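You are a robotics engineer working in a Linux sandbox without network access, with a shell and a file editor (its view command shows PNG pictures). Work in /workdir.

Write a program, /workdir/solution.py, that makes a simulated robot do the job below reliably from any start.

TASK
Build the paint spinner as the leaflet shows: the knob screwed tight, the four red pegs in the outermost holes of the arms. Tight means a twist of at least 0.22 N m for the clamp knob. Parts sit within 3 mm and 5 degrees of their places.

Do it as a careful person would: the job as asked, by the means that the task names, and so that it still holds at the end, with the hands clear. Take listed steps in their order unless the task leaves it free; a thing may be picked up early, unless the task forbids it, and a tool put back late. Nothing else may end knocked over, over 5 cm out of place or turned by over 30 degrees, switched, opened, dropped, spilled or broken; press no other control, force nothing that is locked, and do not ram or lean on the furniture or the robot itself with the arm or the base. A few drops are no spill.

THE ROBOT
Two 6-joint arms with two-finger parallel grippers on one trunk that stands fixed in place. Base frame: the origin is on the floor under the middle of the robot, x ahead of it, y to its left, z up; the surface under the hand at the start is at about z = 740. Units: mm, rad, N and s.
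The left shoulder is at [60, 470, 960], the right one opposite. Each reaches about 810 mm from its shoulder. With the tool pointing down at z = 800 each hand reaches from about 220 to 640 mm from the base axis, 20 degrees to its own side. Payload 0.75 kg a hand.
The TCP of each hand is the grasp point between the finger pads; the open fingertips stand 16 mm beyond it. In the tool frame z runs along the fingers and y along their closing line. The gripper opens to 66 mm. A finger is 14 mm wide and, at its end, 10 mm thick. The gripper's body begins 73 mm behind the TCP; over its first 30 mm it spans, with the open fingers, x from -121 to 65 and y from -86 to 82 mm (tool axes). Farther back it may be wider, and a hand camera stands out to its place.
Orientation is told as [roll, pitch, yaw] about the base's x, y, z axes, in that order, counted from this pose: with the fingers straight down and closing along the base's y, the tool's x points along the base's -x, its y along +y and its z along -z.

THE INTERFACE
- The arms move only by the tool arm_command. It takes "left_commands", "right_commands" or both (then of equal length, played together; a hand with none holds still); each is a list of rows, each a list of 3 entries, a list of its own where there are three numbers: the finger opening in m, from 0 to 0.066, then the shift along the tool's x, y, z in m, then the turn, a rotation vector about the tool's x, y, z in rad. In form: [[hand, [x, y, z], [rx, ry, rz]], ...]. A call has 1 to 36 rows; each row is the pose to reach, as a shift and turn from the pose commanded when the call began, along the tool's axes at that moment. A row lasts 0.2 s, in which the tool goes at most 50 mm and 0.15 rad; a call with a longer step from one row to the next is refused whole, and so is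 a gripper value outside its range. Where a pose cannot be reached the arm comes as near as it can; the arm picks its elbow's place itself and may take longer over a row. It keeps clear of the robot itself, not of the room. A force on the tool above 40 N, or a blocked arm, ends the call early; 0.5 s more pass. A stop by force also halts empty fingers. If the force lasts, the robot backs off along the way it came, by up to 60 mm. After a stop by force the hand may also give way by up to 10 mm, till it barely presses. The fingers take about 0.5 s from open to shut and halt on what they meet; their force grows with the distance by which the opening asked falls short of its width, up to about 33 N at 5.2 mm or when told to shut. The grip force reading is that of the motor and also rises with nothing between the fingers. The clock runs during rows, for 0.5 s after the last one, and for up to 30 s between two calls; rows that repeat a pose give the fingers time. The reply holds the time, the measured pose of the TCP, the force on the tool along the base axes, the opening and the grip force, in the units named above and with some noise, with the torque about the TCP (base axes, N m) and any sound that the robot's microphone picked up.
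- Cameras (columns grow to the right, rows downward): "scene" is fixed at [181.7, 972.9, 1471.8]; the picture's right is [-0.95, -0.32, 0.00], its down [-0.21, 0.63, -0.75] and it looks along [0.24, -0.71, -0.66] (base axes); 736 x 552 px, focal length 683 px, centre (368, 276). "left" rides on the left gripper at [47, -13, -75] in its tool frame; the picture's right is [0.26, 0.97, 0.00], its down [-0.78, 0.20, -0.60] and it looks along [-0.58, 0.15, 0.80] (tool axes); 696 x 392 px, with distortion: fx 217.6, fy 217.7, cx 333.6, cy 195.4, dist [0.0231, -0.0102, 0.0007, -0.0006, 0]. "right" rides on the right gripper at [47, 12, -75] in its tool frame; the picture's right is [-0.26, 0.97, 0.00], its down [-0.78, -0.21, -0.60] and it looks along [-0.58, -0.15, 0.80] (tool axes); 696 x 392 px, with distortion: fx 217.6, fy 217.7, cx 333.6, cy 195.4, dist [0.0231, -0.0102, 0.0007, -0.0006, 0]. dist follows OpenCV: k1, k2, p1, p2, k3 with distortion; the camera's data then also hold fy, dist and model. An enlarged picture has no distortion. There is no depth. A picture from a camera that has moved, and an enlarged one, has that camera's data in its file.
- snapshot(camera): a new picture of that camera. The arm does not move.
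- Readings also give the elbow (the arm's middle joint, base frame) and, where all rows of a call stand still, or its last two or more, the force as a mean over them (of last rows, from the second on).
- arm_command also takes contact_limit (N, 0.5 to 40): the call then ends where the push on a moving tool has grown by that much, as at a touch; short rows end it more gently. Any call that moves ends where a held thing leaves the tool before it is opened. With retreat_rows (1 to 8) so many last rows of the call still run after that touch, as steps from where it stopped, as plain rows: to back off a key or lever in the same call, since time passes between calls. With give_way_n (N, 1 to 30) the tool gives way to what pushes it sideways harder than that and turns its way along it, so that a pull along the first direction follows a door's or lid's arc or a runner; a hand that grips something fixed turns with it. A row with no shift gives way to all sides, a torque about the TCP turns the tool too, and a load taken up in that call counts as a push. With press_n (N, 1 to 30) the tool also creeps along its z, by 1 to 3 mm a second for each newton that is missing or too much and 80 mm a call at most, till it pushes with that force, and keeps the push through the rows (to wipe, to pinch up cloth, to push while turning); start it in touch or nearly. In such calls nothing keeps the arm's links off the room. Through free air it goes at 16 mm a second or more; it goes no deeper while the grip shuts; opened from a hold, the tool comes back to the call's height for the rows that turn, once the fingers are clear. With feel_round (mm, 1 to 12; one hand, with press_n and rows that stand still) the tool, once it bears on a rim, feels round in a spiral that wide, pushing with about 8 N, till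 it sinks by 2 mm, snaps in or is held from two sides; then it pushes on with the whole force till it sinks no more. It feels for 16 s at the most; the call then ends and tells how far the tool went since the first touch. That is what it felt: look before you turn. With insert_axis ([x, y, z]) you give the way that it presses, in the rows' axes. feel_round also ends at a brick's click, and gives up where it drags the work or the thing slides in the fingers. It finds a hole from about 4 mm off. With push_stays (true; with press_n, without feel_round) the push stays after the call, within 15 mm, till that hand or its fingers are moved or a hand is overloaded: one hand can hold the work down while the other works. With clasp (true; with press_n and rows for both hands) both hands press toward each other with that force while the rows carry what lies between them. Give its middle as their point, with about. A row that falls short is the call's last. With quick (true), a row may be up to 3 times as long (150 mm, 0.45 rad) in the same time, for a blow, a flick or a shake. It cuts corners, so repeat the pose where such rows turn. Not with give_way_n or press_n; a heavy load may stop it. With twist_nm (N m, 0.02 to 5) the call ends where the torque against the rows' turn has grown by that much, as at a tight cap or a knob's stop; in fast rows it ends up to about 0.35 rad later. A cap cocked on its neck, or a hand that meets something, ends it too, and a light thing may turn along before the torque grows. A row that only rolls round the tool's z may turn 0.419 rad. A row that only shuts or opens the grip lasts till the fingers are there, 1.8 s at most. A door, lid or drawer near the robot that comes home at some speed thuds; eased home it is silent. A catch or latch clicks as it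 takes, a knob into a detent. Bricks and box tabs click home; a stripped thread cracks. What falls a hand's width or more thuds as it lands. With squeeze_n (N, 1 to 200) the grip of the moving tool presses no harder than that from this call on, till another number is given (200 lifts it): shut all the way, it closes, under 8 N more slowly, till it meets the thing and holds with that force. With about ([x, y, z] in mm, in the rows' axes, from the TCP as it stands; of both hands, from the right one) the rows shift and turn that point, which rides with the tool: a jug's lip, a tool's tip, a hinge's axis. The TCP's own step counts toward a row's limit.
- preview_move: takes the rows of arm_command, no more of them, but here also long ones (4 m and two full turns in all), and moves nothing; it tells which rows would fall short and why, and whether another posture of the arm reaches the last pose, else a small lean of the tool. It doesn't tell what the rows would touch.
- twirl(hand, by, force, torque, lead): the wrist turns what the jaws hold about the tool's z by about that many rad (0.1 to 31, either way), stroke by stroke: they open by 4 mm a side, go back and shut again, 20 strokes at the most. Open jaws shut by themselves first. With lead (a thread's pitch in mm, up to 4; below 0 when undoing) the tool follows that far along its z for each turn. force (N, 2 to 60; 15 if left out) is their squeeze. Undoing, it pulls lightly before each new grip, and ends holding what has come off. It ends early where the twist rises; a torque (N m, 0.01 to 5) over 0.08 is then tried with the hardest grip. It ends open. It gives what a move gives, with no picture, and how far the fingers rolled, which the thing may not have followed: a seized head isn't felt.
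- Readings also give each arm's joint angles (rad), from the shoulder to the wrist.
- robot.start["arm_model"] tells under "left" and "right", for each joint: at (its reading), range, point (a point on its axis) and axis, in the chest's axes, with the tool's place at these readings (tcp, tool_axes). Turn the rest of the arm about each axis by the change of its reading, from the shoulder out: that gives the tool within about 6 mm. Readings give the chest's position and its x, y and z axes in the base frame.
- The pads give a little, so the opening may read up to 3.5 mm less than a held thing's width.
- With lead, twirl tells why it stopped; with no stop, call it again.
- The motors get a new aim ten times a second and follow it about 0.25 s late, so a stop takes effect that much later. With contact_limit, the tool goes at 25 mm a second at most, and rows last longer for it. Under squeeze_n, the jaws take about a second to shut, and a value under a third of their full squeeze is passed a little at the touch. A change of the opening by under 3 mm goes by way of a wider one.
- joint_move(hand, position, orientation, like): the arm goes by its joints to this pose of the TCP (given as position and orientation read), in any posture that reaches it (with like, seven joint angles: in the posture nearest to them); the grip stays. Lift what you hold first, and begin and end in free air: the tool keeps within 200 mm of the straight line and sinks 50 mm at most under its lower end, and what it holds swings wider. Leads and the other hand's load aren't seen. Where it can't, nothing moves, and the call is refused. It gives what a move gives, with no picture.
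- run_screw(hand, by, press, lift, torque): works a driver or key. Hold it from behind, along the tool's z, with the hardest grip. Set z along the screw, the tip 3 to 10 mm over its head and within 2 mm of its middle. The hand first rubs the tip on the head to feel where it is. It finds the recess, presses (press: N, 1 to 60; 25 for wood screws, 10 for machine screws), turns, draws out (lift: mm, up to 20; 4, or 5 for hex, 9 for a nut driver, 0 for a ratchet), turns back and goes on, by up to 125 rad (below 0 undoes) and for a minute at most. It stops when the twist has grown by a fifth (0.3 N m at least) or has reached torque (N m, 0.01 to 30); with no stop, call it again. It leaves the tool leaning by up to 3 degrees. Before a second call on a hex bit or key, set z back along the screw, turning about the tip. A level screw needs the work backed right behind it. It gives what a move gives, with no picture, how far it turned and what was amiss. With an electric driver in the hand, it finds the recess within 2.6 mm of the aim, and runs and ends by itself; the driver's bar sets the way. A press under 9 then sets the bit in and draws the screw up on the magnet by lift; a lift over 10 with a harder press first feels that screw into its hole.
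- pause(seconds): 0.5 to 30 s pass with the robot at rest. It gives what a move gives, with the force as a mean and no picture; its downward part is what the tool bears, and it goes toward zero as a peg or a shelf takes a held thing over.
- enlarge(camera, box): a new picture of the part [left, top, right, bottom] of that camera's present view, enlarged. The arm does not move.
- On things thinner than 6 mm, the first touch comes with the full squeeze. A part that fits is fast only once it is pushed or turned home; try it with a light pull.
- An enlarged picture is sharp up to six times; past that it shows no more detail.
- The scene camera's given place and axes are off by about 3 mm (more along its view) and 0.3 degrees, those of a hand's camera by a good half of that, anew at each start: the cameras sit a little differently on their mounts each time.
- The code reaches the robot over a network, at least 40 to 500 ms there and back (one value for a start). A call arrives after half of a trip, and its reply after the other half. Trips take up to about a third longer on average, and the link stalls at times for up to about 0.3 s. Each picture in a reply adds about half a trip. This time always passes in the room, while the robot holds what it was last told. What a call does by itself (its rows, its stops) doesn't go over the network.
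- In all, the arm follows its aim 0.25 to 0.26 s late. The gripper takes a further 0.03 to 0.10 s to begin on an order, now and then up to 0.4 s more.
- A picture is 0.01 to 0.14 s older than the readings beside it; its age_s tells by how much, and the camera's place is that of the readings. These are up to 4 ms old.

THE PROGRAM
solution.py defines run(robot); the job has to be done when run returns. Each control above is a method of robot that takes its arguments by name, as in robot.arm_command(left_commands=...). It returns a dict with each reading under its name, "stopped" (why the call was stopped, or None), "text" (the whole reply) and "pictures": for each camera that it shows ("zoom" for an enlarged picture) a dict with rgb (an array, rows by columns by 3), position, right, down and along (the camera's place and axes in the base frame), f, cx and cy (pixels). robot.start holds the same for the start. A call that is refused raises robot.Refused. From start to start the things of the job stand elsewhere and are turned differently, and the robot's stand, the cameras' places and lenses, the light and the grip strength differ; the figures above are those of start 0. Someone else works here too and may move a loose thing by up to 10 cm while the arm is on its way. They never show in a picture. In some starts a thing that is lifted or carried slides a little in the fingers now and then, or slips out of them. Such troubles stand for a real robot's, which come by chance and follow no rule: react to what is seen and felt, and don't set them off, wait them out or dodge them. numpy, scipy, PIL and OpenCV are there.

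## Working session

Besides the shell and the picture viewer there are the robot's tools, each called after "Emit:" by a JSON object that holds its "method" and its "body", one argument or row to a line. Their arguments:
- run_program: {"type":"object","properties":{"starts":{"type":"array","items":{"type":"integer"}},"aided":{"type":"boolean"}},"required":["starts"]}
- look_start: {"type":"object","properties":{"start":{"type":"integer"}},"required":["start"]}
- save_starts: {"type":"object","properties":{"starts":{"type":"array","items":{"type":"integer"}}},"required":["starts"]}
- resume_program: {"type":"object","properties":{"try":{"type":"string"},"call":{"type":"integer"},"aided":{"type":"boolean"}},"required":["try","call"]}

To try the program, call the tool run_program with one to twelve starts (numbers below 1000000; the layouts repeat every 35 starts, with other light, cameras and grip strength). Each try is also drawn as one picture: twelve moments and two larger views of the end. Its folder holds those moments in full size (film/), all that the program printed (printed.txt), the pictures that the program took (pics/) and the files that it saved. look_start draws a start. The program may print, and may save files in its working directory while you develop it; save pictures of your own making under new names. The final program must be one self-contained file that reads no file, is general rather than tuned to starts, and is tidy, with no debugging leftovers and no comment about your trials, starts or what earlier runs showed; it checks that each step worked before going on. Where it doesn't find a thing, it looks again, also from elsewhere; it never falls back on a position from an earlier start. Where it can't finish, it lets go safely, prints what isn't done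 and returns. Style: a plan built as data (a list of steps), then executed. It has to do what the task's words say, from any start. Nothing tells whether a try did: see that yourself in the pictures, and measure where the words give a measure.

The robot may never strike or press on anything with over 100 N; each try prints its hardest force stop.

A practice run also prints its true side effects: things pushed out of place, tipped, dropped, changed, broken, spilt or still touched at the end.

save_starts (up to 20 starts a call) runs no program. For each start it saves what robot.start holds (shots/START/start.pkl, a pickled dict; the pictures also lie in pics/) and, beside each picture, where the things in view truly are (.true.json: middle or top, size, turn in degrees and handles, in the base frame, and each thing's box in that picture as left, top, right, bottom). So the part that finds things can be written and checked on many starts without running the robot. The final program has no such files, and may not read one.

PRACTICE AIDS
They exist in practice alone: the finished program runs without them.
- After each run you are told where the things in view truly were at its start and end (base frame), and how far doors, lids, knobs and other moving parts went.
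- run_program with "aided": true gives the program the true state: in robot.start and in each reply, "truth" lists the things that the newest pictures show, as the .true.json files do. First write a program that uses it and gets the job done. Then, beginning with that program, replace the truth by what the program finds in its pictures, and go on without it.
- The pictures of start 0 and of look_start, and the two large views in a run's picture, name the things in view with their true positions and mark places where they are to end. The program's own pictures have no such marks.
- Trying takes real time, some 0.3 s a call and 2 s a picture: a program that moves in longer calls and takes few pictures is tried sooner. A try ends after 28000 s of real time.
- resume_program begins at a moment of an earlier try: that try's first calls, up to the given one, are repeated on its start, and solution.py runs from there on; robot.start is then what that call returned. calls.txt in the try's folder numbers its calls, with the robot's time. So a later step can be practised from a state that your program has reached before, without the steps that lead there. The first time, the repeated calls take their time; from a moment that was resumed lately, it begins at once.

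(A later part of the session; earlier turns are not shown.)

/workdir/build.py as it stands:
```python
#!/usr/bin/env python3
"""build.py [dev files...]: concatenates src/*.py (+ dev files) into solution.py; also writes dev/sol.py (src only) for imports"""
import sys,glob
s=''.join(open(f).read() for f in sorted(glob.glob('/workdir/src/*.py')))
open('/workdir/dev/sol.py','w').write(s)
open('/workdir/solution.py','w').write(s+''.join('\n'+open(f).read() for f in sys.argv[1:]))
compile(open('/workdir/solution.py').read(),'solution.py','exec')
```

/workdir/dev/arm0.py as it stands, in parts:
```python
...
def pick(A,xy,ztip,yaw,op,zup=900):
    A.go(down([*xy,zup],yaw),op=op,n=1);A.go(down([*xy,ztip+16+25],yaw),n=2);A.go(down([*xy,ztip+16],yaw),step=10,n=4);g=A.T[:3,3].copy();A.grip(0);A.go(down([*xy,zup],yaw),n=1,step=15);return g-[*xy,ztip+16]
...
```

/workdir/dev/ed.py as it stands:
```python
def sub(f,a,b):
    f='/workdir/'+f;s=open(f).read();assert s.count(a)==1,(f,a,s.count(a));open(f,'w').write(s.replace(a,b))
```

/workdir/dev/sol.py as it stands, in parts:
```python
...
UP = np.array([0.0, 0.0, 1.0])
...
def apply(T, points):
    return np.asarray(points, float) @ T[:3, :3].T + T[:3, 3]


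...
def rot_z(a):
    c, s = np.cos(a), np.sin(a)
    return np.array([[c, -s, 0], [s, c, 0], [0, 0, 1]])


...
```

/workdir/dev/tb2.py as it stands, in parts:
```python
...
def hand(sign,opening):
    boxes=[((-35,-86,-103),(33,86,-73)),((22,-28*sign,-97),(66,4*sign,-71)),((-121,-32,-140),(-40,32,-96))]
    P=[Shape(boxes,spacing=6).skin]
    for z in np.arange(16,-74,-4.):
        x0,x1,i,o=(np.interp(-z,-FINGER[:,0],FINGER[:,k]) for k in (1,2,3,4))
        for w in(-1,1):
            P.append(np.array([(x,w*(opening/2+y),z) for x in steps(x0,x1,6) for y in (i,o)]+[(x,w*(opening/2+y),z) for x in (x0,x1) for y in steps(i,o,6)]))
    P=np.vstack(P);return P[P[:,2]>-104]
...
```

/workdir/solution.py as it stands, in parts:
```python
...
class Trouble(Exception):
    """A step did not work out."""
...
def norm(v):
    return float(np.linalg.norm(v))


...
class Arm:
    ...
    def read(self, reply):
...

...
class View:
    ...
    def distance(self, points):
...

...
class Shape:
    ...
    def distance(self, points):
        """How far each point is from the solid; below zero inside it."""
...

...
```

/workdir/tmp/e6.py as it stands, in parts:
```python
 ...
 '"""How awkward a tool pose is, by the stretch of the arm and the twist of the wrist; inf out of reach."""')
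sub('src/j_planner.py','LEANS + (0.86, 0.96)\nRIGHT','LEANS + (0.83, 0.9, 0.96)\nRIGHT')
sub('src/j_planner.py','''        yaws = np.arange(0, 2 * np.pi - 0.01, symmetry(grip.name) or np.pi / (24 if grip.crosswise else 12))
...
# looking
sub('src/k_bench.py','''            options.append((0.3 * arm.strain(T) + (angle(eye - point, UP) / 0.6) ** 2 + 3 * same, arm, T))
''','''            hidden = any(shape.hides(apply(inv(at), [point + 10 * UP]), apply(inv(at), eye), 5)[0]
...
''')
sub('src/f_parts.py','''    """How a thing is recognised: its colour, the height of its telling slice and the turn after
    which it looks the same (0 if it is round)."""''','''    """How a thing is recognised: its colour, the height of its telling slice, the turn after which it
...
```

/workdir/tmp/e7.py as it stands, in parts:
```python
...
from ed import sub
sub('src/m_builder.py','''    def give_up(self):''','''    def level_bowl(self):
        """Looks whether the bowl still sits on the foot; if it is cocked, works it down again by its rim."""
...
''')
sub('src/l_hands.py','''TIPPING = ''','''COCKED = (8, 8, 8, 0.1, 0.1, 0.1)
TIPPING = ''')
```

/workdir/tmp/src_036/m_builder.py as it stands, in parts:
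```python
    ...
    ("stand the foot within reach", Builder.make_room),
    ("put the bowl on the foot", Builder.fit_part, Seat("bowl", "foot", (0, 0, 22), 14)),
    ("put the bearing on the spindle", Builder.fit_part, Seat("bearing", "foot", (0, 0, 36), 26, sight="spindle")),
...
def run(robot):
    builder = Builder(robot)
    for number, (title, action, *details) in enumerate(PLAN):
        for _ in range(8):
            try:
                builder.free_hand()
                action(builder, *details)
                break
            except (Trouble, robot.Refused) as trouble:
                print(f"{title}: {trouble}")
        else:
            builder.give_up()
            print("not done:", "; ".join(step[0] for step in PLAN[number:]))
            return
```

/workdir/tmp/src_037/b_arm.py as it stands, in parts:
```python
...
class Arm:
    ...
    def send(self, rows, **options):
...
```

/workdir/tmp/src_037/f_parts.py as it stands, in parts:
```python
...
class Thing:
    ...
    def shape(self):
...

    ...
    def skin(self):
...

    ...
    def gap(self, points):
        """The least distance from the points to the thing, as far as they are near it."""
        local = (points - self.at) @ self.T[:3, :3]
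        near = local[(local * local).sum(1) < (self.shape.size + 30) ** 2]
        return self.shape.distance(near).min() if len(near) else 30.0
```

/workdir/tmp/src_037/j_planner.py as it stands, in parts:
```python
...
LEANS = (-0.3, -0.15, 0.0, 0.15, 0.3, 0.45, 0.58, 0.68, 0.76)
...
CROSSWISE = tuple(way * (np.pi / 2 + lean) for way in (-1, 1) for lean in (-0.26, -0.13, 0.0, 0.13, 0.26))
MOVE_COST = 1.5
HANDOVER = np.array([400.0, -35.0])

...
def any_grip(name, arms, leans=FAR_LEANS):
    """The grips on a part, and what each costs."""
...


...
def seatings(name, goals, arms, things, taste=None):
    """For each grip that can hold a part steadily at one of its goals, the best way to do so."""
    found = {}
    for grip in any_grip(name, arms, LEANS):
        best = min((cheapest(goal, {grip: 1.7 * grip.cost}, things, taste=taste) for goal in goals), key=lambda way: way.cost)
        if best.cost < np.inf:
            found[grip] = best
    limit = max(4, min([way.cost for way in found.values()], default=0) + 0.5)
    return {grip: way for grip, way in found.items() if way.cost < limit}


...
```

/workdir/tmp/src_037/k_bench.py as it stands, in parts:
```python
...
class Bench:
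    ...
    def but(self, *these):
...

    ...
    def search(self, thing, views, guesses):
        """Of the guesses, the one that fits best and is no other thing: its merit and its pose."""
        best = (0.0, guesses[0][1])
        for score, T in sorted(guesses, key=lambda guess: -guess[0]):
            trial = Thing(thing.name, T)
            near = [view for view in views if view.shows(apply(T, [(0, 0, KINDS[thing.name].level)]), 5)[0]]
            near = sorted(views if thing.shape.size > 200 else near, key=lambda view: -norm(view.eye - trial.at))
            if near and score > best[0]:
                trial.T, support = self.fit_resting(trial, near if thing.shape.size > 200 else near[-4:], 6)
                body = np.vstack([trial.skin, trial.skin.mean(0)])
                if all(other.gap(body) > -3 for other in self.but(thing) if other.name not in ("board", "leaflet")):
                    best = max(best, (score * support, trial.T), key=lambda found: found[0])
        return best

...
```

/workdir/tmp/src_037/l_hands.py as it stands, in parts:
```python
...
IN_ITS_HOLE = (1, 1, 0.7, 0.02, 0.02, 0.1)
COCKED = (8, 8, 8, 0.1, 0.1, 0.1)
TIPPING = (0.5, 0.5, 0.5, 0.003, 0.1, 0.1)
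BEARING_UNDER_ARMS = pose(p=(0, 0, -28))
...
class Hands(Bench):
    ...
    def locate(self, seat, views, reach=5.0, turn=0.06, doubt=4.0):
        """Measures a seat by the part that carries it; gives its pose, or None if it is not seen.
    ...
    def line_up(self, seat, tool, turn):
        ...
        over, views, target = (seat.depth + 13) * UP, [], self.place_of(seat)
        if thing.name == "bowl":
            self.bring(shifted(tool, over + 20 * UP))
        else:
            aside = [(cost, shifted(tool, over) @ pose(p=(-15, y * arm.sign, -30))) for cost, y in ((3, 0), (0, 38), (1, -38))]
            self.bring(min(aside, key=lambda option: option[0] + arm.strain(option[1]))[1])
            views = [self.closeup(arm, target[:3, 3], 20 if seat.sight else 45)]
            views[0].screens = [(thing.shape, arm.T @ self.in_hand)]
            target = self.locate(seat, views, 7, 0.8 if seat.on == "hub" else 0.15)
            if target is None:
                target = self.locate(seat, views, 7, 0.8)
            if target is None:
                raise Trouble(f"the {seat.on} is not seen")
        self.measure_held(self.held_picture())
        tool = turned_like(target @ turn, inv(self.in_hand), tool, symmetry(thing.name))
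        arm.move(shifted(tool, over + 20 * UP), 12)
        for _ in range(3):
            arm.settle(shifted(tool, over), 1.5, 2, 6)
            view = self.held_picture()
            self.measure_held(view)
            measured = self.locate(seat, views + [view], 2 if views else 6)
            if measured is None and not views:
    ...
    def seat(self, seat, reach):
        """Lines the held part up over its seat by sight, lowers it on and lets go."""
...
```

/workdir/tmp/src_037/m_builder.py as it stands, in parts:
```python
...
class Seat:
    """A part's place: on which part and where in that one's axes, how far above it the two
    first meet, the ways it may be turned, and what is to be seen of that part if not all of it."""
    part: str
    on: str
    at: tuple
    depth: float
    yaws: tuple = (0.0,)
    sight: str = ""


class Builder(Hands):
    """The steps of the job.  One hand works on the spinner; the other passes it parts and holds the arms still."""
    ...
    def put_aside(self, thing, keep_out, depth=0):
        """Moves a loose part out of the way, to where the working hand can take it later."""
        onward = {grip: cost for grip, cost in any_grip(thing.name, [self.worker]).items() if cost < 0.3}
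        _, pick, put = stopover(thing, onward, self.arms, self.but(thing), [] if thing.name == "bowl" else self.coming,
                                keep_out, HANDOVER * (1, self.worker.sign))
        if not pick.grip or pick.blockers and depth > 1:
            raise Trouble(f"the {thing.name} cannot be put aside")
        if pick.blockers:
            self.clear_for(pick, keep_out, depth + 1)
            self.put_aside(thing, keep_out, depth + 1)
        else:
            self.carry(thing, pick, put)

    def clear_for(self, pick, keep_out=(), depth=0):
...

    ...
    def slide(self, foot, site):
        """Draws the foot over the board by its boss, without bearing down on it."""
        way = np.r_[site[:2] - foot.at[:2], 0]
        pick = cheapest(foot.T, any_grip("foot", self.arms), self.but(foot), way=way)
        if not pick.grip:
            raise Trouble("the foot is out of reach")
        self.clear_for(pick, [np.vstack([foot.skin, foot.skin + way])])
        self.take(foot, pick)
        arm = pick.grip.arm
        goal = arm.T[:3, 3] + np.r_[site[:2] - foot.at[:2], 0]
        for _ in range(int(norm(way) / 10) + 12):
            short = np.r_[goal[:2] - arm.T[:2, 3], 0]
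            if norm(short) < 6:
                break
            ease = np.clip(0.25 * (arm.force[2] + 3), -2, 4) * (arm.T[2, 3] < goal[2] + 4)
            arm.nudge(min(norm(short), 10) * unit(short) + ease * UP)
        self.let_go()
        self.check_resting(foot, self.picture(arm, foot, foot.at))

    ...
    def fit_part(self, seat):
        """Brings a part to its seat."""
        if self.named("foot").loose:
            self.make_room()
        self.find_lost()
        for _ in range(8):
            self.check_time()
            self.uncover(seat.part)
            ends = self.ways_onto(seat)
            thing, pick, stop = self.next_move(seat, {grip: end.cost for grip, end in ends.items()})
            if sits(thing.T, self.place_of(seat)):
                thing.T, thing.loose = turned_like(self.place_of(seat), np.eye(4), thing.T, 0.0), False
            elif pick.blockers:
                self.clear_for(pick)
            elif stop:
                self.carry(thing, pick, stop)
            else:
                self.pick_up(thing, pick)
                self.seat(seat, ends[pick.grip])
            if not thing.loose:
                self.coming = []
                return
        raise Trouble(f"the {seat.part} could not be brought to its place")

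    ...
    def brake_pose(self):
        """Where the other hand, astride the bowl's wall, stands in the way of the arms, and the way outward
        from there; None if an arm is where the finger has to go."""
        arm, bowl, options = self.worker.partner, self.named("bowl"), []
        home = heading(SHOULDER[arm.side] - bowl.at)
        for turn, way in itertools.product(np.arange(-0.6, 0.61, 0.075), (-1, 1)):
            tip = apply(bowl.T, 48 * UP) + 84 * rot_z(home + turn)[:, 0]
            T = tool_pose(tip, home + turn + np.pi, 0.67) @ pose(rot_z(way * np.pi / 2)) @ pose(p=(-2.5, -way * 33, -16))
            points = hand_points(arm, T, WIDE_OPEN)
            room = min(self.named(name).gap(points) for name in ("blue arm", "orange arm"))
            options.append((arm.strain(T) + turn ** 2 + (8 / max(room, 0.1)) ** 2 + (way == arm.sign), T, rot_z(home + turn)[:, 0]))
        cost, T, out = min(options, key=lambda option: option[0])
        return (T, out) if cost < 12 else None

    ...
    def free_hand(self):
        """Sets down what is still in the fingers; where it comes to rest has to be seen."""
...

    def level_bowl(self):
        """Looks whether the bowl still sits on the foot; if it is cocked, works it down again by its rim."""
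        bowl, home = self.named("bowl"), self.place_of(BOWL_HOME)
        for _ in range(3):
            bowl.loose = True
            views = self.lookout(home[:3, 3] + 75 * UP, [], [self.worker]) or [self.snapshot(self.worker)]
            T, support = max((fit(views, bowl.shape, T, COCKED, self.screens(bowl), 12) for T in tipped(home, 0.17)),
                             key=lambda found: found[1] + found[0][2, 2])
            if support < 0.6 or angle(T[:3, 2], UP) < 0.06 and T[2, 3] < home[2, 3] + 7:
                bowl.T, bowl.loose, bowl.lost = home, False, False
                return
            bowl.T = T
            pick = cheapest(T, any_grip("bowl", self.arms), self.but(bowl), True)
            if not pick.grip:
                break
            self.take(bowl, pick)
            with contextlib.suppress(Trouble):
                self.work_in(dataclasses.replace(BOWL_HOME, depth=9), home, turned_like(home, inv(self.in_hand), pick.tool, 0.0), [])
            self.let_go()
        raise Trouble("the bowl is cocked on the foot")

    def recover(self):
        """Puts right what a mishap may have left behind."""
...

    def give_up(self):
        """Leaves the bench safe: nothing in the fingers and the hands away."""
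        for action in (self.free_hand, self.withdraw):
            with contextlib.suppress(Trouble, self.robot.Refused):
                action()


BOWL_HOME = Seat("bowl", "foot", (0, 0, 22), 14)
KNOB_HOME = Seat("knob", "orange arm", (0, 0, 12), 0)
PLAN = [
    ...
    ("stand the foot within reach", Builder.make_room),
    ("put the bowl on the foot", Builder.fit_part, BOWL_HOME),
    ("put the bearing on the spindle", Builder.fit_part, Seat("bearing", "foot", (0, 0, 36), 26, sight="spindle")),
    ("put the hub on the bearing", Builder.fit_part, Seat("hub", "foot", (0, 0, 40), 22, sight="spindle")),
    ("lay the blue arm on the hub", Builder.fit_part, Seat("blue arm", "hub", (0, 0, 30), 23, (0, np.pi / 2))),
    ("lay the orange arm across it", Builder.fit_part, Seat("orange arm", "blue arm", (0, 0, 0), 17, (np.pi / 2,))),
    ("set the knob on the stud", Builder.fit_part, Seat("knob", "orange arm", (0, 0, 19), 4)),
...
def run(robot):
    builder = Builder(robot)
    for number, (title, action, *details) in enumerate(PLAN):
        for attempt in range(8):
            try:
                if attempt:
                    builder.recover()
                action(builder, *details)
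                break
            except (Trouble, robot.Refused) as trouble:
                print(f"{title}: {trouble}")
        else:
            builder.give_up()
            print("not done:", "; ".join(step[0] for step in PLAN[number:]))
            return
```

View /workdir/tmp/a.png

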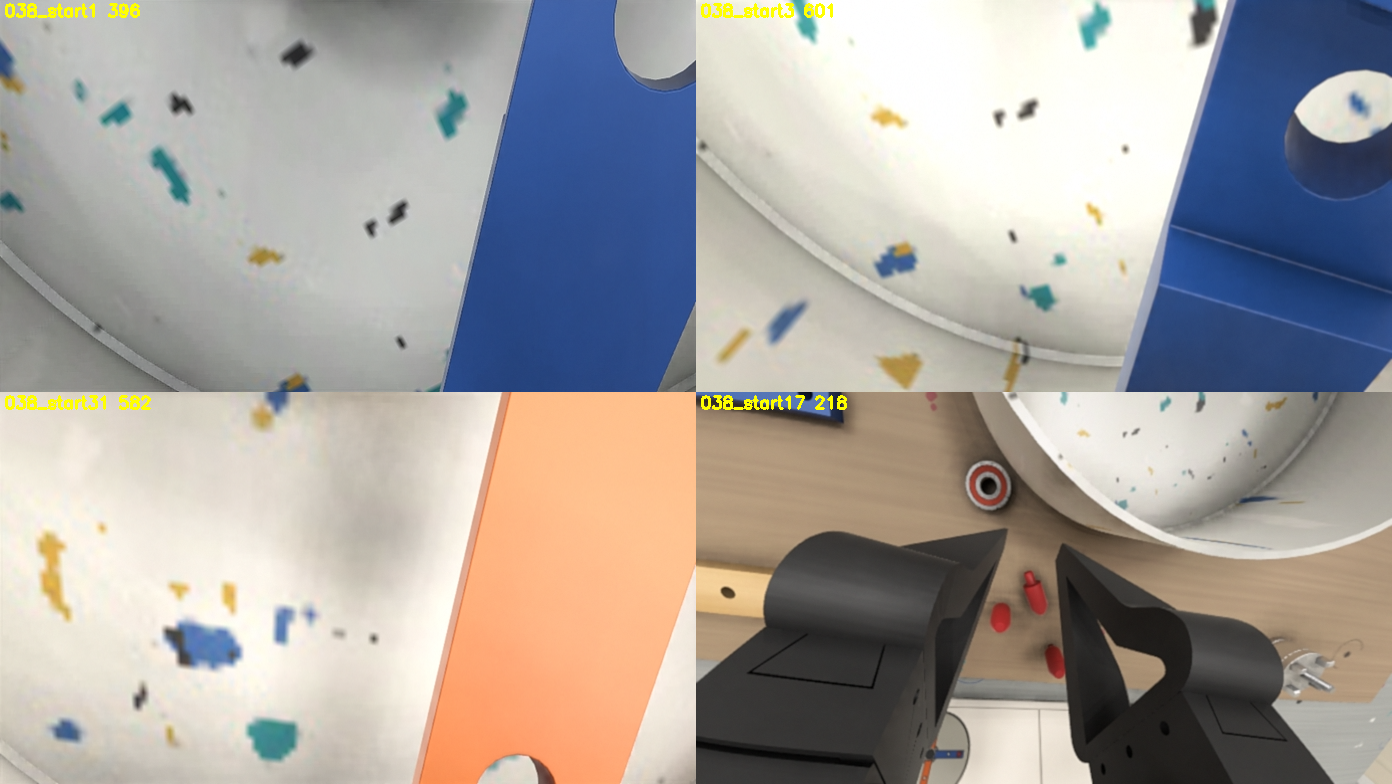

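```bash
cd /workdir; cp -r src tmp/src_038; cat > tmp/e9.py <<'E'
import sys,re;sys.path.insert(0,'dev')
from ed import sub
s=open('src/m_builder.py').read()
a=s.index('    def level_bowl(self):');b=s.index('    def give_up(self):')
open('src/m_builder.py','w').write(s[:a]+s[b:])
sub('src/m_builder.py','BOWL_HOME = Seat("bowl", "foot", (0, 0, 22), 14)\n','')
sub('src/m_builder.py','Builder.fit_part, BOWL_HOME)','Builder.fit_part, Seat("bowl", "foot", (0, 0, 22), 14))')
sub('src/m_builder.py','''                if attempt:
                    builder.recover()
''','''                builder.free_hand()
''')
sub('src/m_builder.py','''        for attempt in range(8):
''','''        for _ in range(8):
''')
sub('src/l_hands.py','COCKED = (8, 8, 8, 0.1, 0.1, 0.1)\n','')
sub('src/m_builder.py','''        if not pick.grip or pick.blockers and depth > 1:
            raise Trouble(f"the {thing.name} cannot be put aside")
        if pick.blockers:
            self.clear_for(pick, keep_out, depth + 1)
''','''        if not pick.grip:
            raise Trouble(f"the {thing.name} cannot be put aside")
        if pick.blockers and depth < 2:
            self.clear_for(pick, keep_out, depth + 1)
''')
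sub('src/m_builder.py','''"""Moves a loose part out of the way, to where the working hand can take it later."""''','''"""Moves a loose part out of the way, to where the working hand can take it later.
        Of parts that are in each other's way, one is taken as well as may be."""''')
sub('src/j_planner.py','''    """For each grip that can hold a part steadily at one of its goals, the best way to do so."""
    found = {}
    for grip in any_grip(name, arms, LEANS):
''','''    """For each grip that can hold a part steadily at one of its goals, in sight of the camera, the best way to do so."""
    found = {}
    for grip in filter(lambda grip: grip.along < VIEW_AHEAD, any_grip(name, arms, LEANS)):
''')
sub('src/j_planner.py','MOVE_COST = 1.5\n','VIEW_AHEAD = 40  # how far from the fingers a hand camera sees on its own side\nMOVE_COST = 1.5\n')
sub('src/k_bench.py','''                body = np.vstack([trial.skin, trial.skin.mean(0)])
                if all(other.gap(body) > -3 for other in self.but(thing) if other.name not in ("board", "leaflet")):
''','''                if not any(trial.clashes(other) for other in self.but(thing) if other.name not in ("board", "leaflet")):
''')
sub('src/f_parts.py','''        return self.shape.distance(near).min() if len(near) else 30.0
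''','''        return self.shape.distance(near).min() if len(near) else 30.0

    def clashes(self, other):
        """Whether two things cannot both be where they are thought to be."""
        middle = self.skin.mean(0)
        same_spot = other.loose and other.shape.radius < 30 and norm((middle - other.skin.mean(0))[:2]) < 9
        return same_spot or other.gap(np.vstack([self.skin, middle])) < -3
''')
sub('src/l_hands.py','''            target = self.locate(seat, views, 7, 0.8 if seat.on == "hub" else 0.15)
            if target is None:
                target = self.locate(seat, views, 7, 0.8)
            if target is None:
                raise Trouble(f"the {seat.on} is not seen")
''','''            for spin in seat.spins:
                target = self.locate(seat, views, 7, spin)
                if target is not None:
                    break
            else:
                raise Trouble(f"the {seat.on} is not seen")
''')
sub('src/m_builder.py','''    """A part's place: on which part and where in that one's axes, how far above it the two
    first meet, the ways it may be turned, and what is to be seen of that part if not all of it."""''','''    """A part's place: on which part and where in that one's axes, how far above it the two first meet, the ways
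    it may be turned, how far that part may have spun (tried in order), and what is to be seen of it if not all."""''')
sub('src/m_builder.py','''    yaws: tuple = (0.0,)
''','''    yaws: tuple = (0.0,)
    spins: tuple = (0.15, 0.8)
''')
sub('src/m_builder.py','23, (0, np.pi / 2))),','23, (0, np.pi / 2), (0.8,))),')
sub('src/m_builder.py','17, (np.pi / 2,))),','17, (np.pi / 2,), (0.15, 0.8, 1.6))),')
E
python tmp/e9.py && ./build.py && python dev/lint.py; grep -n "free_hand\|tipped\|contextlib" solution.py; diff tmp/src_036/m_builder.py src/m_builder.py | tail -40
```

```text
unused local shift nudge
unused local sign place
unused local radius __init__
unused local radial distance
unused local bare features
unused local corners mount_by_fingers
unused local way mount_by_fingers
unused local arm calibrate
unused local R slanting_bars
unused local by tipped
unused local hand swept
unused local limit seatings
unused local these but
unused local speed travel
unused local back travel
unused local thing screens
unused local fixed make_room
unused local name uncover
unused local way push_rotor
unused local k push_rotor
unused local yaw push_rotor
unused local sink roll
unused globals {'run'}
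unused methods set()
unknown self attrs set()
stored never read {'angle'}
long lines 5
7:import contextlib
228:        with contextlib.suppress(self.robot.Refused):
943:def tipped(T, by=0.42):
944:    """A pose, and the same tipped over a little to each side."""
1344:            found += [(corner, ASKEW) for corner in tipped(T, 0.22) if corner[:3, 2] @ out > 0.1]
1423:            T, merit = max((self.fit_resting(Thing(thing.name, T), views, 8) for T in tipped(thing.T)), key=lambda f: f[1])
2169:    def free_hand(self):
2191:        for action in (self.free_hand, self.withdraw):
2192:            with contextlib.suppress(Trouble, self.robot.Refused):
2218:                builder.free_hand()
11,12c11,12
<     """A part's place: on which part and where in that one's axes, how far above it the two
<     first meet, the ways it may be turned, and what is to be seen of that part if not all of it."""
---
>     """A part's place: on which part and where in that one's axes, how far above it the two first meet, the ways
>     it may be turned, how far that part may have spun (tried in order), and what is to be seen of it if not all."""
17a18
>     spins: tuple = (0.15, 0.8)
29,30c30
<         self.take(thing, pick)
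<         self.lift()
---
>         self.pick_up(thing, pick)
34c34,35
<         """Moves a loose part out of the way, to where the working hand can take it later."""
---
>         """Moves a loose part out of the way, to where the working hand can take it later.
>         Of parts that are in each other's way, one is taken as well as may be."""
38c39
<         if not pick.grip or pick.blockers and depth > 1:
---
>         if not pick.grip:
40c41
<         if pick.blockers:
---
>         if pick.blockers and depth < 2:
166,167c167
<                 self.take(thing, pick)
<                 self.lift()
---
>                 self.pick_up(thing, pick)
366,367c366,367
<     ("lay the blue arm on the hub", Builder.fit_part, Seat("blue arm", "hub", (0, 0, 30), 23, (0, np.pi / 2))),
<     ("lay the orange arm across it", Builder.fit_part, Seat("orange arm", "blue arm", (0, 0, 0), 17, (np.pi / 2,))),
---
>     ("lay the blue arm on the hub", Builder.fit_part, Seat("blue arm", "hub", (0, 0, 30), 23, (0, np.pi / 2), (0.8,))),
>     ("lay the orange arm across it", Builder.fit_part, Seat("orange arm", "blue arm", (0, 0, 0), 17, (np.pi / 2,), (0.15, 0.8, 1.6))),
```

```bash
cd /workdir; cat dev/tplan.py; cat src/b_arm.py
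```

```text
import sys;sys.path.insert(0,'dev')
from lay import *
import sol,pickle,time,re
np.set_printoptions(precision=0,suppress=True,linewidth=200)
class R:pass
def fmt(r): return '%s%d/%.2f(%.1f)'%(r.grip.arm.side[0],r.grip.along,r.grip.lean,r.cost) if r.grip else 'NONE'
class Sim(Builder):
    def __init__(s,k):
        r=R();r.start=pickle.load(open(f'shots/{k}/start.pkl','rb'));super().__init__(r);s.k=k;s.log=[];s.arrows=[]
    def survey(s):
        W=[Thing(n,T,n in HOLDS) for n,T in items(s.k)]
        if not any(t.name=='board' for t in W): W.append(Thing('board',upright(*([t for t in W if t.name=='holder'][0].at[:2]-(105,-290)),746)))
        s.things=W;s.first=[(t.name,t.T.copy()) for t in W];W.append(Thing('leaflet',s.named('board').T@LEAFLET_ON_BOARD))
        for t in W:
            if t.loose: t.T=s.stances(t)[0][0]
    def take(s,t,r): s.held,s.grip,s.pick=t,r.grip,r
    def pick_up(s,t,r): s.take(t,r)
    def find(s,t):pass
    def tighten(s):
        f=s.brake_pose();s.log.append('brake (%.1f)'%(s.worker.partner.strain(f[0]) if f else 99))
    def withdraw(s):pass
    def empty_holes(s,seats): return [x for x in seats if not any(t.name=='peg' and not t.loose and norm(t.at-s.place_of(x)[:3,3])<5 for t in s.things)]
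    def stand(s,r):
        t=s.held;s.log.append('%s %s %s>%s'%('aside' if s.coming else 'stage',t.name.split()[0],fmt(s.pick),fmt(r)));s.arrows.append((t.at.copy(),r.T[:3,3],(0,0,255) if s.coming else (0,255,255)));t.T=r.T;s.held=None
    def seat(s,seat,r):
        t=s.held;s.log.append('%s %s>%s'%(t.name.split()[0],fmt(s.pick),fmt(r)))
        if t.name=='peg':
            d=r.T[:3,3]-apply(r.tool,r.grip.arm.mount[:3,3]);s.pegs=getattr(s,'pegs',[])+['%s%.2f s%d a%d j%.1f'%(r.grip.arm.side[0],r.grip.lean,np.degrees(angle(d,-UP)),abs(np.degrees(wrap(heading(d)-heading(r.T[:3,3]-s.named('hub').at),np.pi))),r.grip.arm.joints(r.tool)[2])]
        t.T=r.T@pose(rot_z(s.k*.4*(t.name=='hub')));t.loose=False;s.held=None
    def slide(s,foot,site):
        p=cheapest(foot.T,any_grip('foot',s.arms),s.but(foot),way=site-foot.at);s.log.append('slide %d %s'%(norm(site-foot.at),fmt(p)));s.arrows.append((foot.at.copy(),site,(255,0,0)));foot.T=pose(p=site)
if __name__=='__main__':
    ims=[]
    for k in map(int,sys.argv[1:]):
        t=time.time();s=Sim(k)
        for title,f,*a in PLAN:
            try: getattr(s,f.__name__)(*a)
            except Trouble as e: s.log.append('FAIL %s'%e);break
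        ims.append(drawlay(s.first,str(k),s.arrows));print(k,len(s.log),'%.0fs'%(time.time()-t),'; '.join(l for l in s.log if l.startswith(('FAIL','aside','slide')) or max(map(float,re.findall(r'\(([0-9.]+)\)',l)))>2.9),'\n    ',s.named('foot').at[:2],getattr(s,'pegs',''),flush=True)
    sheet(ims)


# ---------------------------------------------------------------- arms

SHOULDER = {"left": np.array([60.0, 470, 960]), "right": np.array([60.0, -470, 960])}
ELBOW = np.array([59.55, 0, 300])
FOREARM = 300.0
HAND = 199.7
JOINT_LOW = np.array([-3.0, -1.75, 0.36, -1.5, 0.14, -2.8])
JOINT_HIGH = np.array([3.0, 1.21, 3.0, 1.5, 2.1, 2.8])
BODY_EDGE = np.array([150.0, 860.0])  # x and z of the upper front edge of the robot's own frame
LAG_GAIN = np.array([0.5, 0.6, 0.45, 0.45, 0.35, 0.35])
WIDE_OPEN = 66.0
# A joint that friction holds still creeps toward its command.  The share of that lead which it makes up in one
# call, and the longest lead, over its friction, at which it does not break loose with a jerk:
CREEP_RATE = np.array([0.2, 0.08, 0.27, 0.2, 0.33, 0.2])
CREEP_LEAD = np.array([0.8, 0.56, 0.55, 0.8, 0.6, 0.0])


def forward(side, q):
    R = rot_z(q[0]) @ rot_y(q[1])
    p = SHOULDER[side] + R @ ELBOW
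    R = R @ rot_y(q[2])
    p = p + R[:, 2] * FOREARM
    R = R @ rot_z(q[3]) @ rot_y(q[4]) @ rot_z(q[5])
    return pose(R, p + R[:, 2] * HAND)


def inverse(side, T, least_bend=0.0):
    """Joint angles for a tool pose, elbow up; out of reach, the elbow comes out straight."""
    wrist = T[:3, 3] - HAND * T[:3, 2] - SHOULDER[side]
    upper, kink = norm(ELBOW), np.arctan2(ELBOW[0], ELBOW[2])
    bend = np.arccos(np.clip((wrist @ wrist - upper ** 2 - FOREARM ** 2) / (2 * upper * FOREARM), -1, np.cos(least_bend)))
    lift = (np.arctan2(np.hypot(wrist[0], wrist[1]), wrist[2])
            - np.arctan2(FOREARM * np.sin(bend), upper + FOREARM * np.cos(bend)))
    M = (rot_z(heading(wrist)) @ rot_y(lift + bend)).T @ T[:3, :3]
    return np.array([heading(wrist), lift - kink, bend + kink, np.arctan2(M[1, 2], M[0, 2]),
                     np.arccos(np.clip(M[2, 2], -1, 1)), np.arctan2(M[2, 1], -M[2, 0])])


def weight_levers(q):
    """How far out the weight hangs from each joint, roughly and from a middle posture, in m."""
    hand = 0.1 * np.sin(q[1] + q[2] + q[4])
    fore = 0.2 * np.sin(q[1] + q[2]) + hand / 2
    return np.array([0, 0.25 * np.sin(q[1] + 0.2) + fore - 0.3, fore - 0.2, 0.1 * np.sin(q[3]), hand, 0])


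def usual_lag(q, way):
    """By how much the joints trail their command, from weight and friction, when moving that way."""
    levers = weight_levers(q)
    sag = np.array([0, 7.0, 3.5, 0, 0, 0]) + np.array([0, 45, 68, 0, 136, 0]) * levers
    friction = np.array([1.5, 17.5 + 40 * levers[1], 4.5, 1.5, 3.0, 3.0])
    return (way * friction - sag) / 1000


def read_pose(reply, side):
    R = Rotation.from_euler("xyz", reply[side + "_orientation"]).as_matrix() @ FINGERS_DOWN
    return pose(R, reply[side + "_position"])


class Arm:
    """One arm, moved in true poses: joint offsets, sag and friction are made up for."""

    def __init__(self, robot, side):
        self.robot, self.side = robot, side
        self.sign = 1 if side == "left" else -1
        self.offsets = np.zeros(6)
        self.flex = np.zeros(6)
        self.given_mount = inv(read_pose(robot.start, side)) @ camera_pose(robot.start["pictures"][side])
        self.mount = self.given_mount
        self.opening = WIDE_OPEN
        self.partner = None
        self.read(robot.start)
        self.take_up()
        self.extra_lag, self.lead = np.zeros((2, 6)), np.zeros(6)

    def read(self, reply):
        self.q = inverse(self.side, read_pose(reply, self.side))
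        self.width = reply[self.side + "_opening"]
        self.force = np.array(reply.get(self.side + "_mean force", reply[self.side + "_contact_force"]))
        self.stopped = reply["stopped"]
        self.reply = reply

    def pose_at(self, q):
        return forward(self.side, q + self.offsets + self.flex * weight_levers(q))

    @property
    def T(self):
        return self.pose_at(self.q)

    def joints(self, T):
        q = inverse(self.side, T, 0.12) - self.offsets
        return q - self.flex * weight_levers(q)

    def strain(self, T):
        """How awkward a tool pose is, by the stretch of the arm and the twist of the wrist; inf out of reach."""
        q = self.joints(T)
        if np.any(q < JOINT_LOW) or np.any(q > JOINT_HIGH):
            return np.inf
        if T[0, 3] < 400:
            points = apply(forward(self.side, q), hand_skin(self.sign, WIDE_OPEN)[::5])
            if np.hypot(*np.maximum(points[:, ::2] - BODY_EDGE, 0).T).min() < 27:
                return np.inf
        straight = (max(0.0, 0.8 - q[2]) / 0.25) ** 2 + (max(0.0, 0.3 - q[4]) / 0.15) ** 2
        return straight + (q[3] / 1.5) ** 2 + (q[5] / 3.2) ** 4

    def send(self, rows, **options):
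        self.read(self.robot.arm_command(**{self.side + "_commands": rows}, **options))
        self.command = self.command @ pose(rot(rows[-1][2]), 1000 * np.array(rows[-1][1]))
        self.partner.read(self.reply)
        if self.stopped:
            self.take_up()
            self.partner.take_up()
        elif "out of reach" in self.reply["text"]:
            wanted, self.command = self.command, forward(self.side, self.q + usual_lag(self.q, 0))
            if norm(wanted[:3, 3] - self.command[:3, 3]) > 25:
                raise Trouble(f"the {self.side} hand falls short of its aim")

    def take_up(self):
        """Notes that the robot has made the measured pose the commanded one."""
        self.command = forward(self.side, self.q)

    def resync(self):
        """In free air: commands the present pose outright, so that the command is known exactly."""
        T = forward(self.side, self.q + usual_lag(self.q, 0))
        with contextlib.suppress(self.robot.Refused):
            self.read(self.robot.joint_move(
                hand=self.side, position=list(T[:3, 3]), like=list(self.reply[self.side + "_joint angles"]),
                orientation=list(Rotation.from_matrix(T[:3, :3] @ FINGERS_DOWN).as_euler("xyz"))))
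            self.command = forward(self.side, self.q) if self.stopped else T
            self.extra_lag[:] = 0

    def aim(self, joint_rows):
        """Commands these joint angles, a row each."""
        for part in np.array_split(joint_rows, -(-len(joint_rows) // 36)):
            moves = [inv(self.command) @ forward(self.side, q) for q in part]
            self.send([[self.opening / 1000, list(D[:3, 3] / 1000), list(rotvec(D))] for D in moves])
            if self.stopped:
                raise Trouble(f"the {self.side} hand was stopped: {self.stopped}")

    def nudge(self, shift):
        """Shifts the command as it stands, and with it the push on whatever the hand holds."""
        self.aim([inverse(self.side, shifted(self.command, s * shift)) for s in (0.5, 1, 1)])

    def relax(self):
        """Aims at the middle of the joints' play, so that the tool neither presses nor creeps off."""
        self.aim([self.q + usual_lag(self.q, 0) + self.extra_lag.mean(0)] * 2)
        self.lead = np.zeros(6)

    def creep(self, shift, axes):
        """Lets the relaxed arm creep toward a shift along some axes, above all along the first: slowly but smoothly.
        How far it sinks tells what lead the shoulder truly has."""
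        most, start = CREEP_LEAD * (usual_lag(self.q, 1) - usual_lag(self.q, 0)), self.T[:3, 3]
        moves = np.array([self.pose_at(self.q + turn)[:3, 3] - start for turn in np.diag(most * CREEP_RATE)])
        weighted = axes * (3, 1, 1)
        share = lsq_linear(np.vstack([(moves @ weighted).T, 0.1 * np.eye(6)]), np.r_[axes @ shift @ weighted, 0 * most], (-1, 1)).x
        self.aim([inverse(self.side, self.command) + share * most - self.lead] * 12)
        share[1] += 0.35 * np.clip((self.T[2, 3] - start[2] - share @ moves[:, 2]) / moves[1, 2], -0.8, 0.8)
        self.lead = share * most * (1 - CREEP_RATE)

    def follow(self, path, free=True):
        """Runs along true poses, a row each.  In free air it learns how the joints trail."""
        start = q = self.q
        aims, way = [inverse(self.side, self.command)], np.zeros(6)
        lag = aims[0] - q
        for T in path:
            step = self.joints(T) - q
            q = q + step
            way = np.clip(way + step / 0.002, -1, 1)
            wanted = usual_lag(q, np.sign(step)) + np.where(step > 0, *self.extra_lag)
            lag = lag + (wanted - lag) * np.minimum(abs(step) / 0.002, 1)
            D = inv(forward(self.side, aims[-1])) @ forward(self.side, q + lag)
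            aims += list(np.linspace(aims[-1], q + lag, 2 + int(max(norm(D[:3, 3]) / 45, norm(rotvec(D)) / 0.13)))[1:])
        self.aim(aims[1:] + aims[-1:])
        if abs(self.q - start).max() > 0.3:
            self.extra_lag *= 0.5
        elif free:
            learnt = LAG_GAIN * np.clip(q - self.q, -0.012, 0.012)
            self.extra_lag += [learnt * np.clip(way, 0.25, 1), learnt * np.clip(-way, 0.25, 1)]

    def line(self, start, goal, speed):
        """Poses on the straight way from start to goal, eased at both ends; speed is in mm a row."""
        q0, q1 = inverse(self.side, start), inverse(self.side, goal)
        turn = max(norm(rotvec(inv(start) @ goal)), abs(q1[5] - q0[5]))
        rows = max(norm(goal[:3, 3] - start[:3, 3]) / speed, turn / min(0.12, speed * 0.006))
        count = int(np.ceil(rows)) + (2 if rows > 2 else 0) or 1
        pace = np.minimum(np.minimum(np.arange(1, count + 1), np.arange(count, 0, -1)), 3.0)
        path = []
        for s in np.cumsum(pace) / pace.sum():
            R = start[:3, :3] @ rot(rotvec(inv(start) @ goal) * s)
            if turn > 1.5:
                R = forward(self.side, q0 + s * (q1 - q0))[:3, :3]
            path.append(pose(R, start[:3, 3] + s * (goal[:3, 3] - start[:3, 3])))
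        return path

    def move(self, goal, speed=30.0, free=True):
        self.follow(self.line(self.T, goal, speed), free)

    def settle(self, goal, within=0.7, tries=5, speed=8.0):
        """Moves to goal and corrects till the readings agree with it."""
        for _ in range(tries):
            self.move(goal, speed)
            if norm(self.T[:3, 3] - goal[:3, 3]) < within:
                break

    def fingers(self, opening, **options):
        self.opening = float(np.clip(opening, 0, WIDE_OPEN))
        self.send([[self.opening / 1000, [0, 0, 0], [0, 0, 0]]] * 2, **options)
        return self.width
```

```bash
cd /workdir; awk 'length>130{print FILENAME": "FNR": "length}' src/*.py; cat > tmp/e10.py <<'E'
import sys;sys.path.insert(0,'dev')
from ed import sub
sub('src/m_builder.py','''    ("lay the blue arm on the hub", Builder.fit_part, Seat("blue arm", "hub", (0, 0, 30), 23, (0, np.pi / 2), (0.8,))),
    ("lay the orange arm across it", Builder.fit_part, Seat("orange arm", "blue arm", (0, 0, 0), 17, (np.pi / 2,), (0.15, 0.8, 1.6))),
''','''    ("lay the blue arm on the hub", Builder.fit_part,
     Seat("blue arm", "hub", (0, 0, 30), 23, yaws=(0, np.pi / 2), spins=(0.8,))),
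    ("lay the orange arm across it", Builder.fit_part,
     Seat("orange arm", "blue arm", (0, 0, 0), 17, yaws=(np.pi / 2,), spins=(0.15, 0.8, 1.6))),
''')
E
python tmp/e10.py; ./build.py; (python dev/tplan.py 1 3 31 27 > tmp/p1.txt 2>&1 &  python dev/tplan.py 17 8 30 6 > tmp/p2.txt 2>&1; wait); cut -c1-260 tmp/p1.txt tmp/p2.txt
```

```text
src/b_arm.py: 156: 131
src/j_planner.py: 165: 133
src/m_builder.py: 235: 132
src/m_builder.py: 269: 133
src/m_builder.py: 367: 134
1 19 18s aside bowl l0/0.00(0.0)>l0/0.00(0.0); slide 204 l0/0.45(0.5) 
     [455. 192.] ['l0.15 s29 a84 j1.1', 'l0.15 s29 a86 j1.8', 'l-0.15 s15 a87 j1.0', 'l-0.15 s15 a89 j1.7']
3 16 20s slide 159 l0/0.00(0.0) 
     [382. 232.] ['l0.15 s29 a81 j2.2', 'l0.15 s29 a89 j1.4', 'l0.15 s29 a89 j1.8', 'l0.15 s29 a79 j2.0']
31 17 15s aside blue l30/0.00(0.0)>l30/0.00(0.0); aside peg l0/0.00(0.0)>l0/0.00(0.0); slide 127 l0/0.00(0.0) 
     [333. 250.] ['l0.15 s29 a85 j2.4', 'l0.00 s22 a81 j1.7', 'l-0.15 s15 a77 j1.7', 'l0.00 s22 a87 j2.2']
27 19 33s slide 178 l0/0.00(0.0) 
     [338. 181.] ['l0.15 s29 a88 j2.2', 'l0.15 s29 a89 j1.4', 'l0.15 s29 a88 j1.7', 'l0.15 s29 a85 j2.1']
17 17 19s aside hub l0/0.00(0.0)>l0/0.00(0.0); aside peg l0/0.00(0.0)>l0/0.00(0.0); slide 221 l0/0.00(0.0); stage orange r55/-0.58(3.3)>r55/-0.58(0.2) 
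     [328. 250.] ['l0.00 s22 a87 j1.7', 'l0.00 s22 a88 j2.4', 'l-0.30 s9 a88 j2.3', 'l0.15 s28 a74 j2.0']
8 18 25s slide 117 l0/0.00(0.0) 
     [411. 217.] ['l0.15 s29 a85 j1.5', 'l0.00 s22 a76 j2.0', 'l0.15 s29 a85 j1.3', 'l0.15 s29 a75 j2.0']
30 16 14s aside bearing l0/0.00(0.0)>l0/0.00(0.0); slide 116 l0/0.00(0.0) 
     [331. 262.] ['l0.00 s22 a78 j1.7', 'l0.15 s29 a84 j2.4', 'l0.15 s29 a82 j2.1', 'l-0.15 s15 a87 j2.0']
6 17 35s aside peg l0/0.00(0.0)>l0/0.00(0.0); slide 131 l0/0.00(0.0) 
     [403. 217.] ['l0.00 s22 a84 j1.2', 'l0.15 s29 a85 j2.1', 'l0.30 s36 a78 j2.0', 'l0.15 s29 a75 j1.8']
```

```bash
cd /workdir; cat dev/tsurvey.py; grep -n "free_hand()" tmp/src_036/m_builder.py; tail -16 tmp/src_036/m_builder.py
```

```text
import sys;sys.path.insert(0,'/workdir/dev')
from an import *
import an,json
cv2.setNumThreads(1)
def survey(d):
    L=[]
    for x in an._read(d+'/log.pkl'):
        L.append(x)
        if len(L)>37: break
    class Fake:
        start=an._unpack(L[0][2]);n=0;Refused=ValueError
        def __getattr__(s,name):
            def f(**k): s.n+=1;return an._unpack(L[s.n][2])
            return f
    B=Builder(Fake());B.find=lambda t:setattr(t,'lost',1);M={}
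    se=B.search
    def search(t,*a): r=se(t,*a);M[t]=r[0];return r
    B.search=search;B.survey();tru={}
    for x in L[:36]:
        for t in x[2].get('truth',[]): tru.setdefault((t['name'],*t['centre']),t)
    out=[]
    for t in B.things[:]:
        c=[u for u in tru.values() if t.name.split()[0] in u['name'] and ('holder' in u['name'])==(t.name=='holder')]
        if t.name=='leaflet': continue
        e=min([norm(t.at[:2]-u['centre'][:2]) for u in c] or [-1]);out.append('%s %s%.0f/%.2f'%(t.name[:4],'LOST' if hasattr(t,'lost') else '',e,M[t]))
    print(d[-11:],' '.join(out),flush=True);return B
if __name__=='__main__':
    for d in sorted(sum((glob.glob('/workdir/runs/'+a) for a in sys.argv[1:]),[])): survey(d)
381:                builder.free_hand()


def run(robot):
    builder = Builder(robot)
    for number, (title, action, *details) in enumerate(PLAN):
        for _ in range(8):
            try:
                builder.free_hand()
                action(builder, *details)
                break
            except (Trouble, robot.Refused) as trouble:
                print(f"{title}: {trouble}")
        else:
            builder.give_up()
            print("not done:", "; ".join(step[0] for step in PLAN[number:]))
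            return
```

```bash
cd /workdir; (python dev/tsurvey.py 038_start29 038_start27 038_start17 > tmp/p1.txt 2>&1 &  python dev/tsurvey.py 038_start8 038_start3 038_start20 > tmp/p2.txt 2>&1; wait); cut -c1-260 tmp/p1.txt tmp/p2.txt; for l in "b_arm.py 156" "j_planner.py 165" "m_builder.py 235" "m_builder.py 269"; do set -- $l; sed -n ${2}p src/$1; done
```

```text
Traceback (most recent call last):
  File "/workdir/dev/tsurvey.py", line 28, in <module>
    for d in sorted(sum((glob.glob('/workdir/runs/'+a) for a in sys.argv[1:]),[])): survey(d)
                                                                                    ~~~~~~^^^
  File "/workdir/dev/tsurvey.py", line 18, in survey
    B.search=search;B.survey();tru={}
                    ~~~~~~~~^^
  File "/workdir/dev/sol.py", line 1461, in survey
    views.append(self.snapshot(arm))
                 ~~~~~~~~~~~~~^^^^^
  File "/workdir/dev/sol.py", line 1307, in snapshot
    return View(self.robot.snapshot(camera=arm.side)["pictures"][arm.side], arm)
                ~~~~~~~~~~~~~~~~~~~^^^^^^^^^^^^^^^^^
  File "/workdir/dev/tsurvey.py", line 13, in f
    def f(**k): s.n+=1;return an._unpack(L[s.n][2])
                                         ~^^^^^
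IndexError: list index out of range
Traceback (most recent call last):
  File "/workdir/dev/tsurvey.py", line 28, in <module>
    for d in sorted(sum((glob.glob('/workdir/runs/'+a) for a in sys.argv[1:]),[])): survey(d)
                                                                                    ~~~~~~^^^
  File "/workdir/dev/tsurvey.py", line 18, in survey
    B.search=search;B.survey();tru={}
                    ~~~~~~~~^^
  File "/workdir/dev/sol.py", line 1461, in survey
    views.append(self.snapshot(arm))
                 ~~~~~~~~~~~~~^^^^^
  File "/workdir/dev/sol.py", line 1307, in snapshot
    return View(self.robot.snapshot(camera=arm.side)["pictures"][arm.side], arm)
                ~~~~~~~~~~~~~~~~~~~^^^^^^^^^^^^^^^^^
  File "/workdir/dev/tsurvey.py", line 13, in f
    def f(**k): s.n+=1;return an._unpack(L[s.n][2])
                                         ~^^^^^
IndexError: list index out of range
        share = lsq_linear(np.vstack([(moves @ weighted).T, 0.1 * np.eye(6)]), np.r_[axes @ shift @ weighted, 0 * most], (-1, 1)).x
    return np.vstack([hand + shift for shift in shifts] + [hand[::3] + way for way in back]), np.vstack([part + way for way in back])
            options.append((arm.strain(T) + turn ** 2 + (8 / max(room, 0.1)) ** 2 + (way == arm.sign), T, rot_z(home + turn)[:, 0]))
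        arm.send([[arm.opening / 1000, [0, 0, sink * s / 1000], [0, 0, by * s]] for s in np.arange(1, count + 1) / count], **options)
```

```bash
cd /workdir; sed -i 's/if len(L)>37: break/if len(L)>50: break/; s/for x in L\[:36\]/for x in L[:44]/' dev/tsurvey.py; cat > tmp/e11.py <<'E'
import sys;sys.path.insert(0,'dev')
from ed import sub
sub('src/b_arm.py','''        share = lsq_linear(np.vstack([(moves @ weighted).T, 0.1 * np.eye(6)]), np.r_[axes @ shift @ weighted, 0 * most], (-1, 1)).x
''','''        system = np.vstack([(moves @ weighted).T, 0.1 * np.eye(6)])
        share = lsq_linear(system, np.r_[axes @ shift @ weighted, 0 * most], (-1, 1)).x
''')
sub('src/j_planner.py','''    return np.vstack([hand + shift for shift in shifts] + [hand[::3] + way for way in back]), np.vstack([part + way for way in back])
''','''    return (np.vstack([hand + shift for shift in shifts] + [hand[::3] + way for way in back]),
            np.vstack([part + way for way in back]))
''')
sub('src/m_builder.py','''            tip = apply(bowl.T, 48 * UP) + 84 * rot_z(home + turn)[:, 0]
''','''            out = rot_z(home + turn)[:, 0]
            tip = apply(bowl.T, 48 * UP) + 84 * out
''')
sub('src/m_builder.py','''(way == arm.sign), T, rot_z(home + turn)[:, 0]))''','''(way == arm.sign), T, out))''')
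sub('src/m_builder.py','''        arm.send([[arm.opening / 1000, [0, 0, sink * s / 1000], [0, 0, by * s]] for s in np.arange(1, count + 1) / count], **options)
''','''        shares = np.arange(1, count + 1) / count
        arm.send([[arm.opening / 1000, [0, 0, sink * s / 1000], [0, 0, by * s]] for s in shares], **options)
''')
E
python tmp/e11.py; ./build.py; (python dev/tsurvey.py 038_start29 038_start27 038_start17 > tmp/p1.txt 2>&1 &  python dev/tsurvey.py 038_start8 038_start3 038_start20 > tmp/p2.txt 2>&1; wait); tail -n 4 tmp/p1.txt tmp/p2.txt | cut -c1-260
```

```text
==> tmp/p1.txt <==
038_start17 boar LOST0/0.57 hold LOST1/1.02 foot LOST2/1.10 bowl LOST3/0.78 blue LOST1/1.20 oran LOST1/1.36 hub LOST2/0.86 knob LOST2/0.78 bear LOST1/0.87 peg LOST1/0.92 peg LOST2/0.81 peg LOST2/0.73 peg LOST2/0.71
038_start27 boar LOST5/0.81 hold LOST4/1.06 foot LOST4/1.10 bowl LOST5/0.56 blue LOST3/1.12 oran LOST2/1.25 hub LOST3/0.91 knob LOST3/1.27 bear LOST3/0.87 peg LOST3/0.93 peg LOST4/0.66 peg LOST4/0.58 peg LOST3/0.42
038_start29 boar LOST5/0.63 hold LOST5/1.12 foot LOST4/1.02 bowl LOST2/0.56 blue LOST4/1.26 oran LOST3/1.14 knob LOST4/1.09 bear LOST3/0.79 peg LOST4/1.02 peg LOST4/0.89 peg LOST3/0.75 peg LOST3/0.71 hub LOST324/0.31

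==> tmp/p2.txt <==
038_start20 boar LOST1/0.68 hold LOST2/1.02 foot LOST2/0.94 bowl LOST1/0.76 blue LOST2/1.40 oran LOST2/1.27 hub LOST3/0.57 knob LOST3/0.97 bear LOST3/0.86 peg LOST3/0.83 peg LOST2/0.80 peg LOST3/0.79 peg LOST0/0.58
/038_start3 boar LOST5/0.68 hold LOST7/1.01 foot LOST4/1.11 bowl LOST3/0.81 blue LOST6/1.29 oran LOST7/1.20 hub LOST5/0.94 knob LOST5/1.04 bear LOST7/0.76 peg LOST8/0.65 peg LOST5/0.64 peg LOST6/0.62 peg LOST6/0.40
/038_start8 boar LOST9/0.46 hold LOST9/1.07 foot LOST9/0.95 bowl LOST9/0.63 blue LOST8/1.22 oran LOST8/1.13 hub LOST7/0.73 knob LOST8/1.09 bear LOST7/0.89 peg LOST6/0.84 peg LOST7/0.82 peg LOST9/0.67 peg LOST8/0.61
```

```bash
cd /workdir; ./build.py; cp -r src tmp/src_039; cp solution.py tmp/solution_039.py; grep -c "" solution.py; grep -n "dev\b\|pickle\|open(" solution.py; df -h /workdir | tail -1
```

```text
2232
/dev/vda        252G  9.9G   72G  13% /
```

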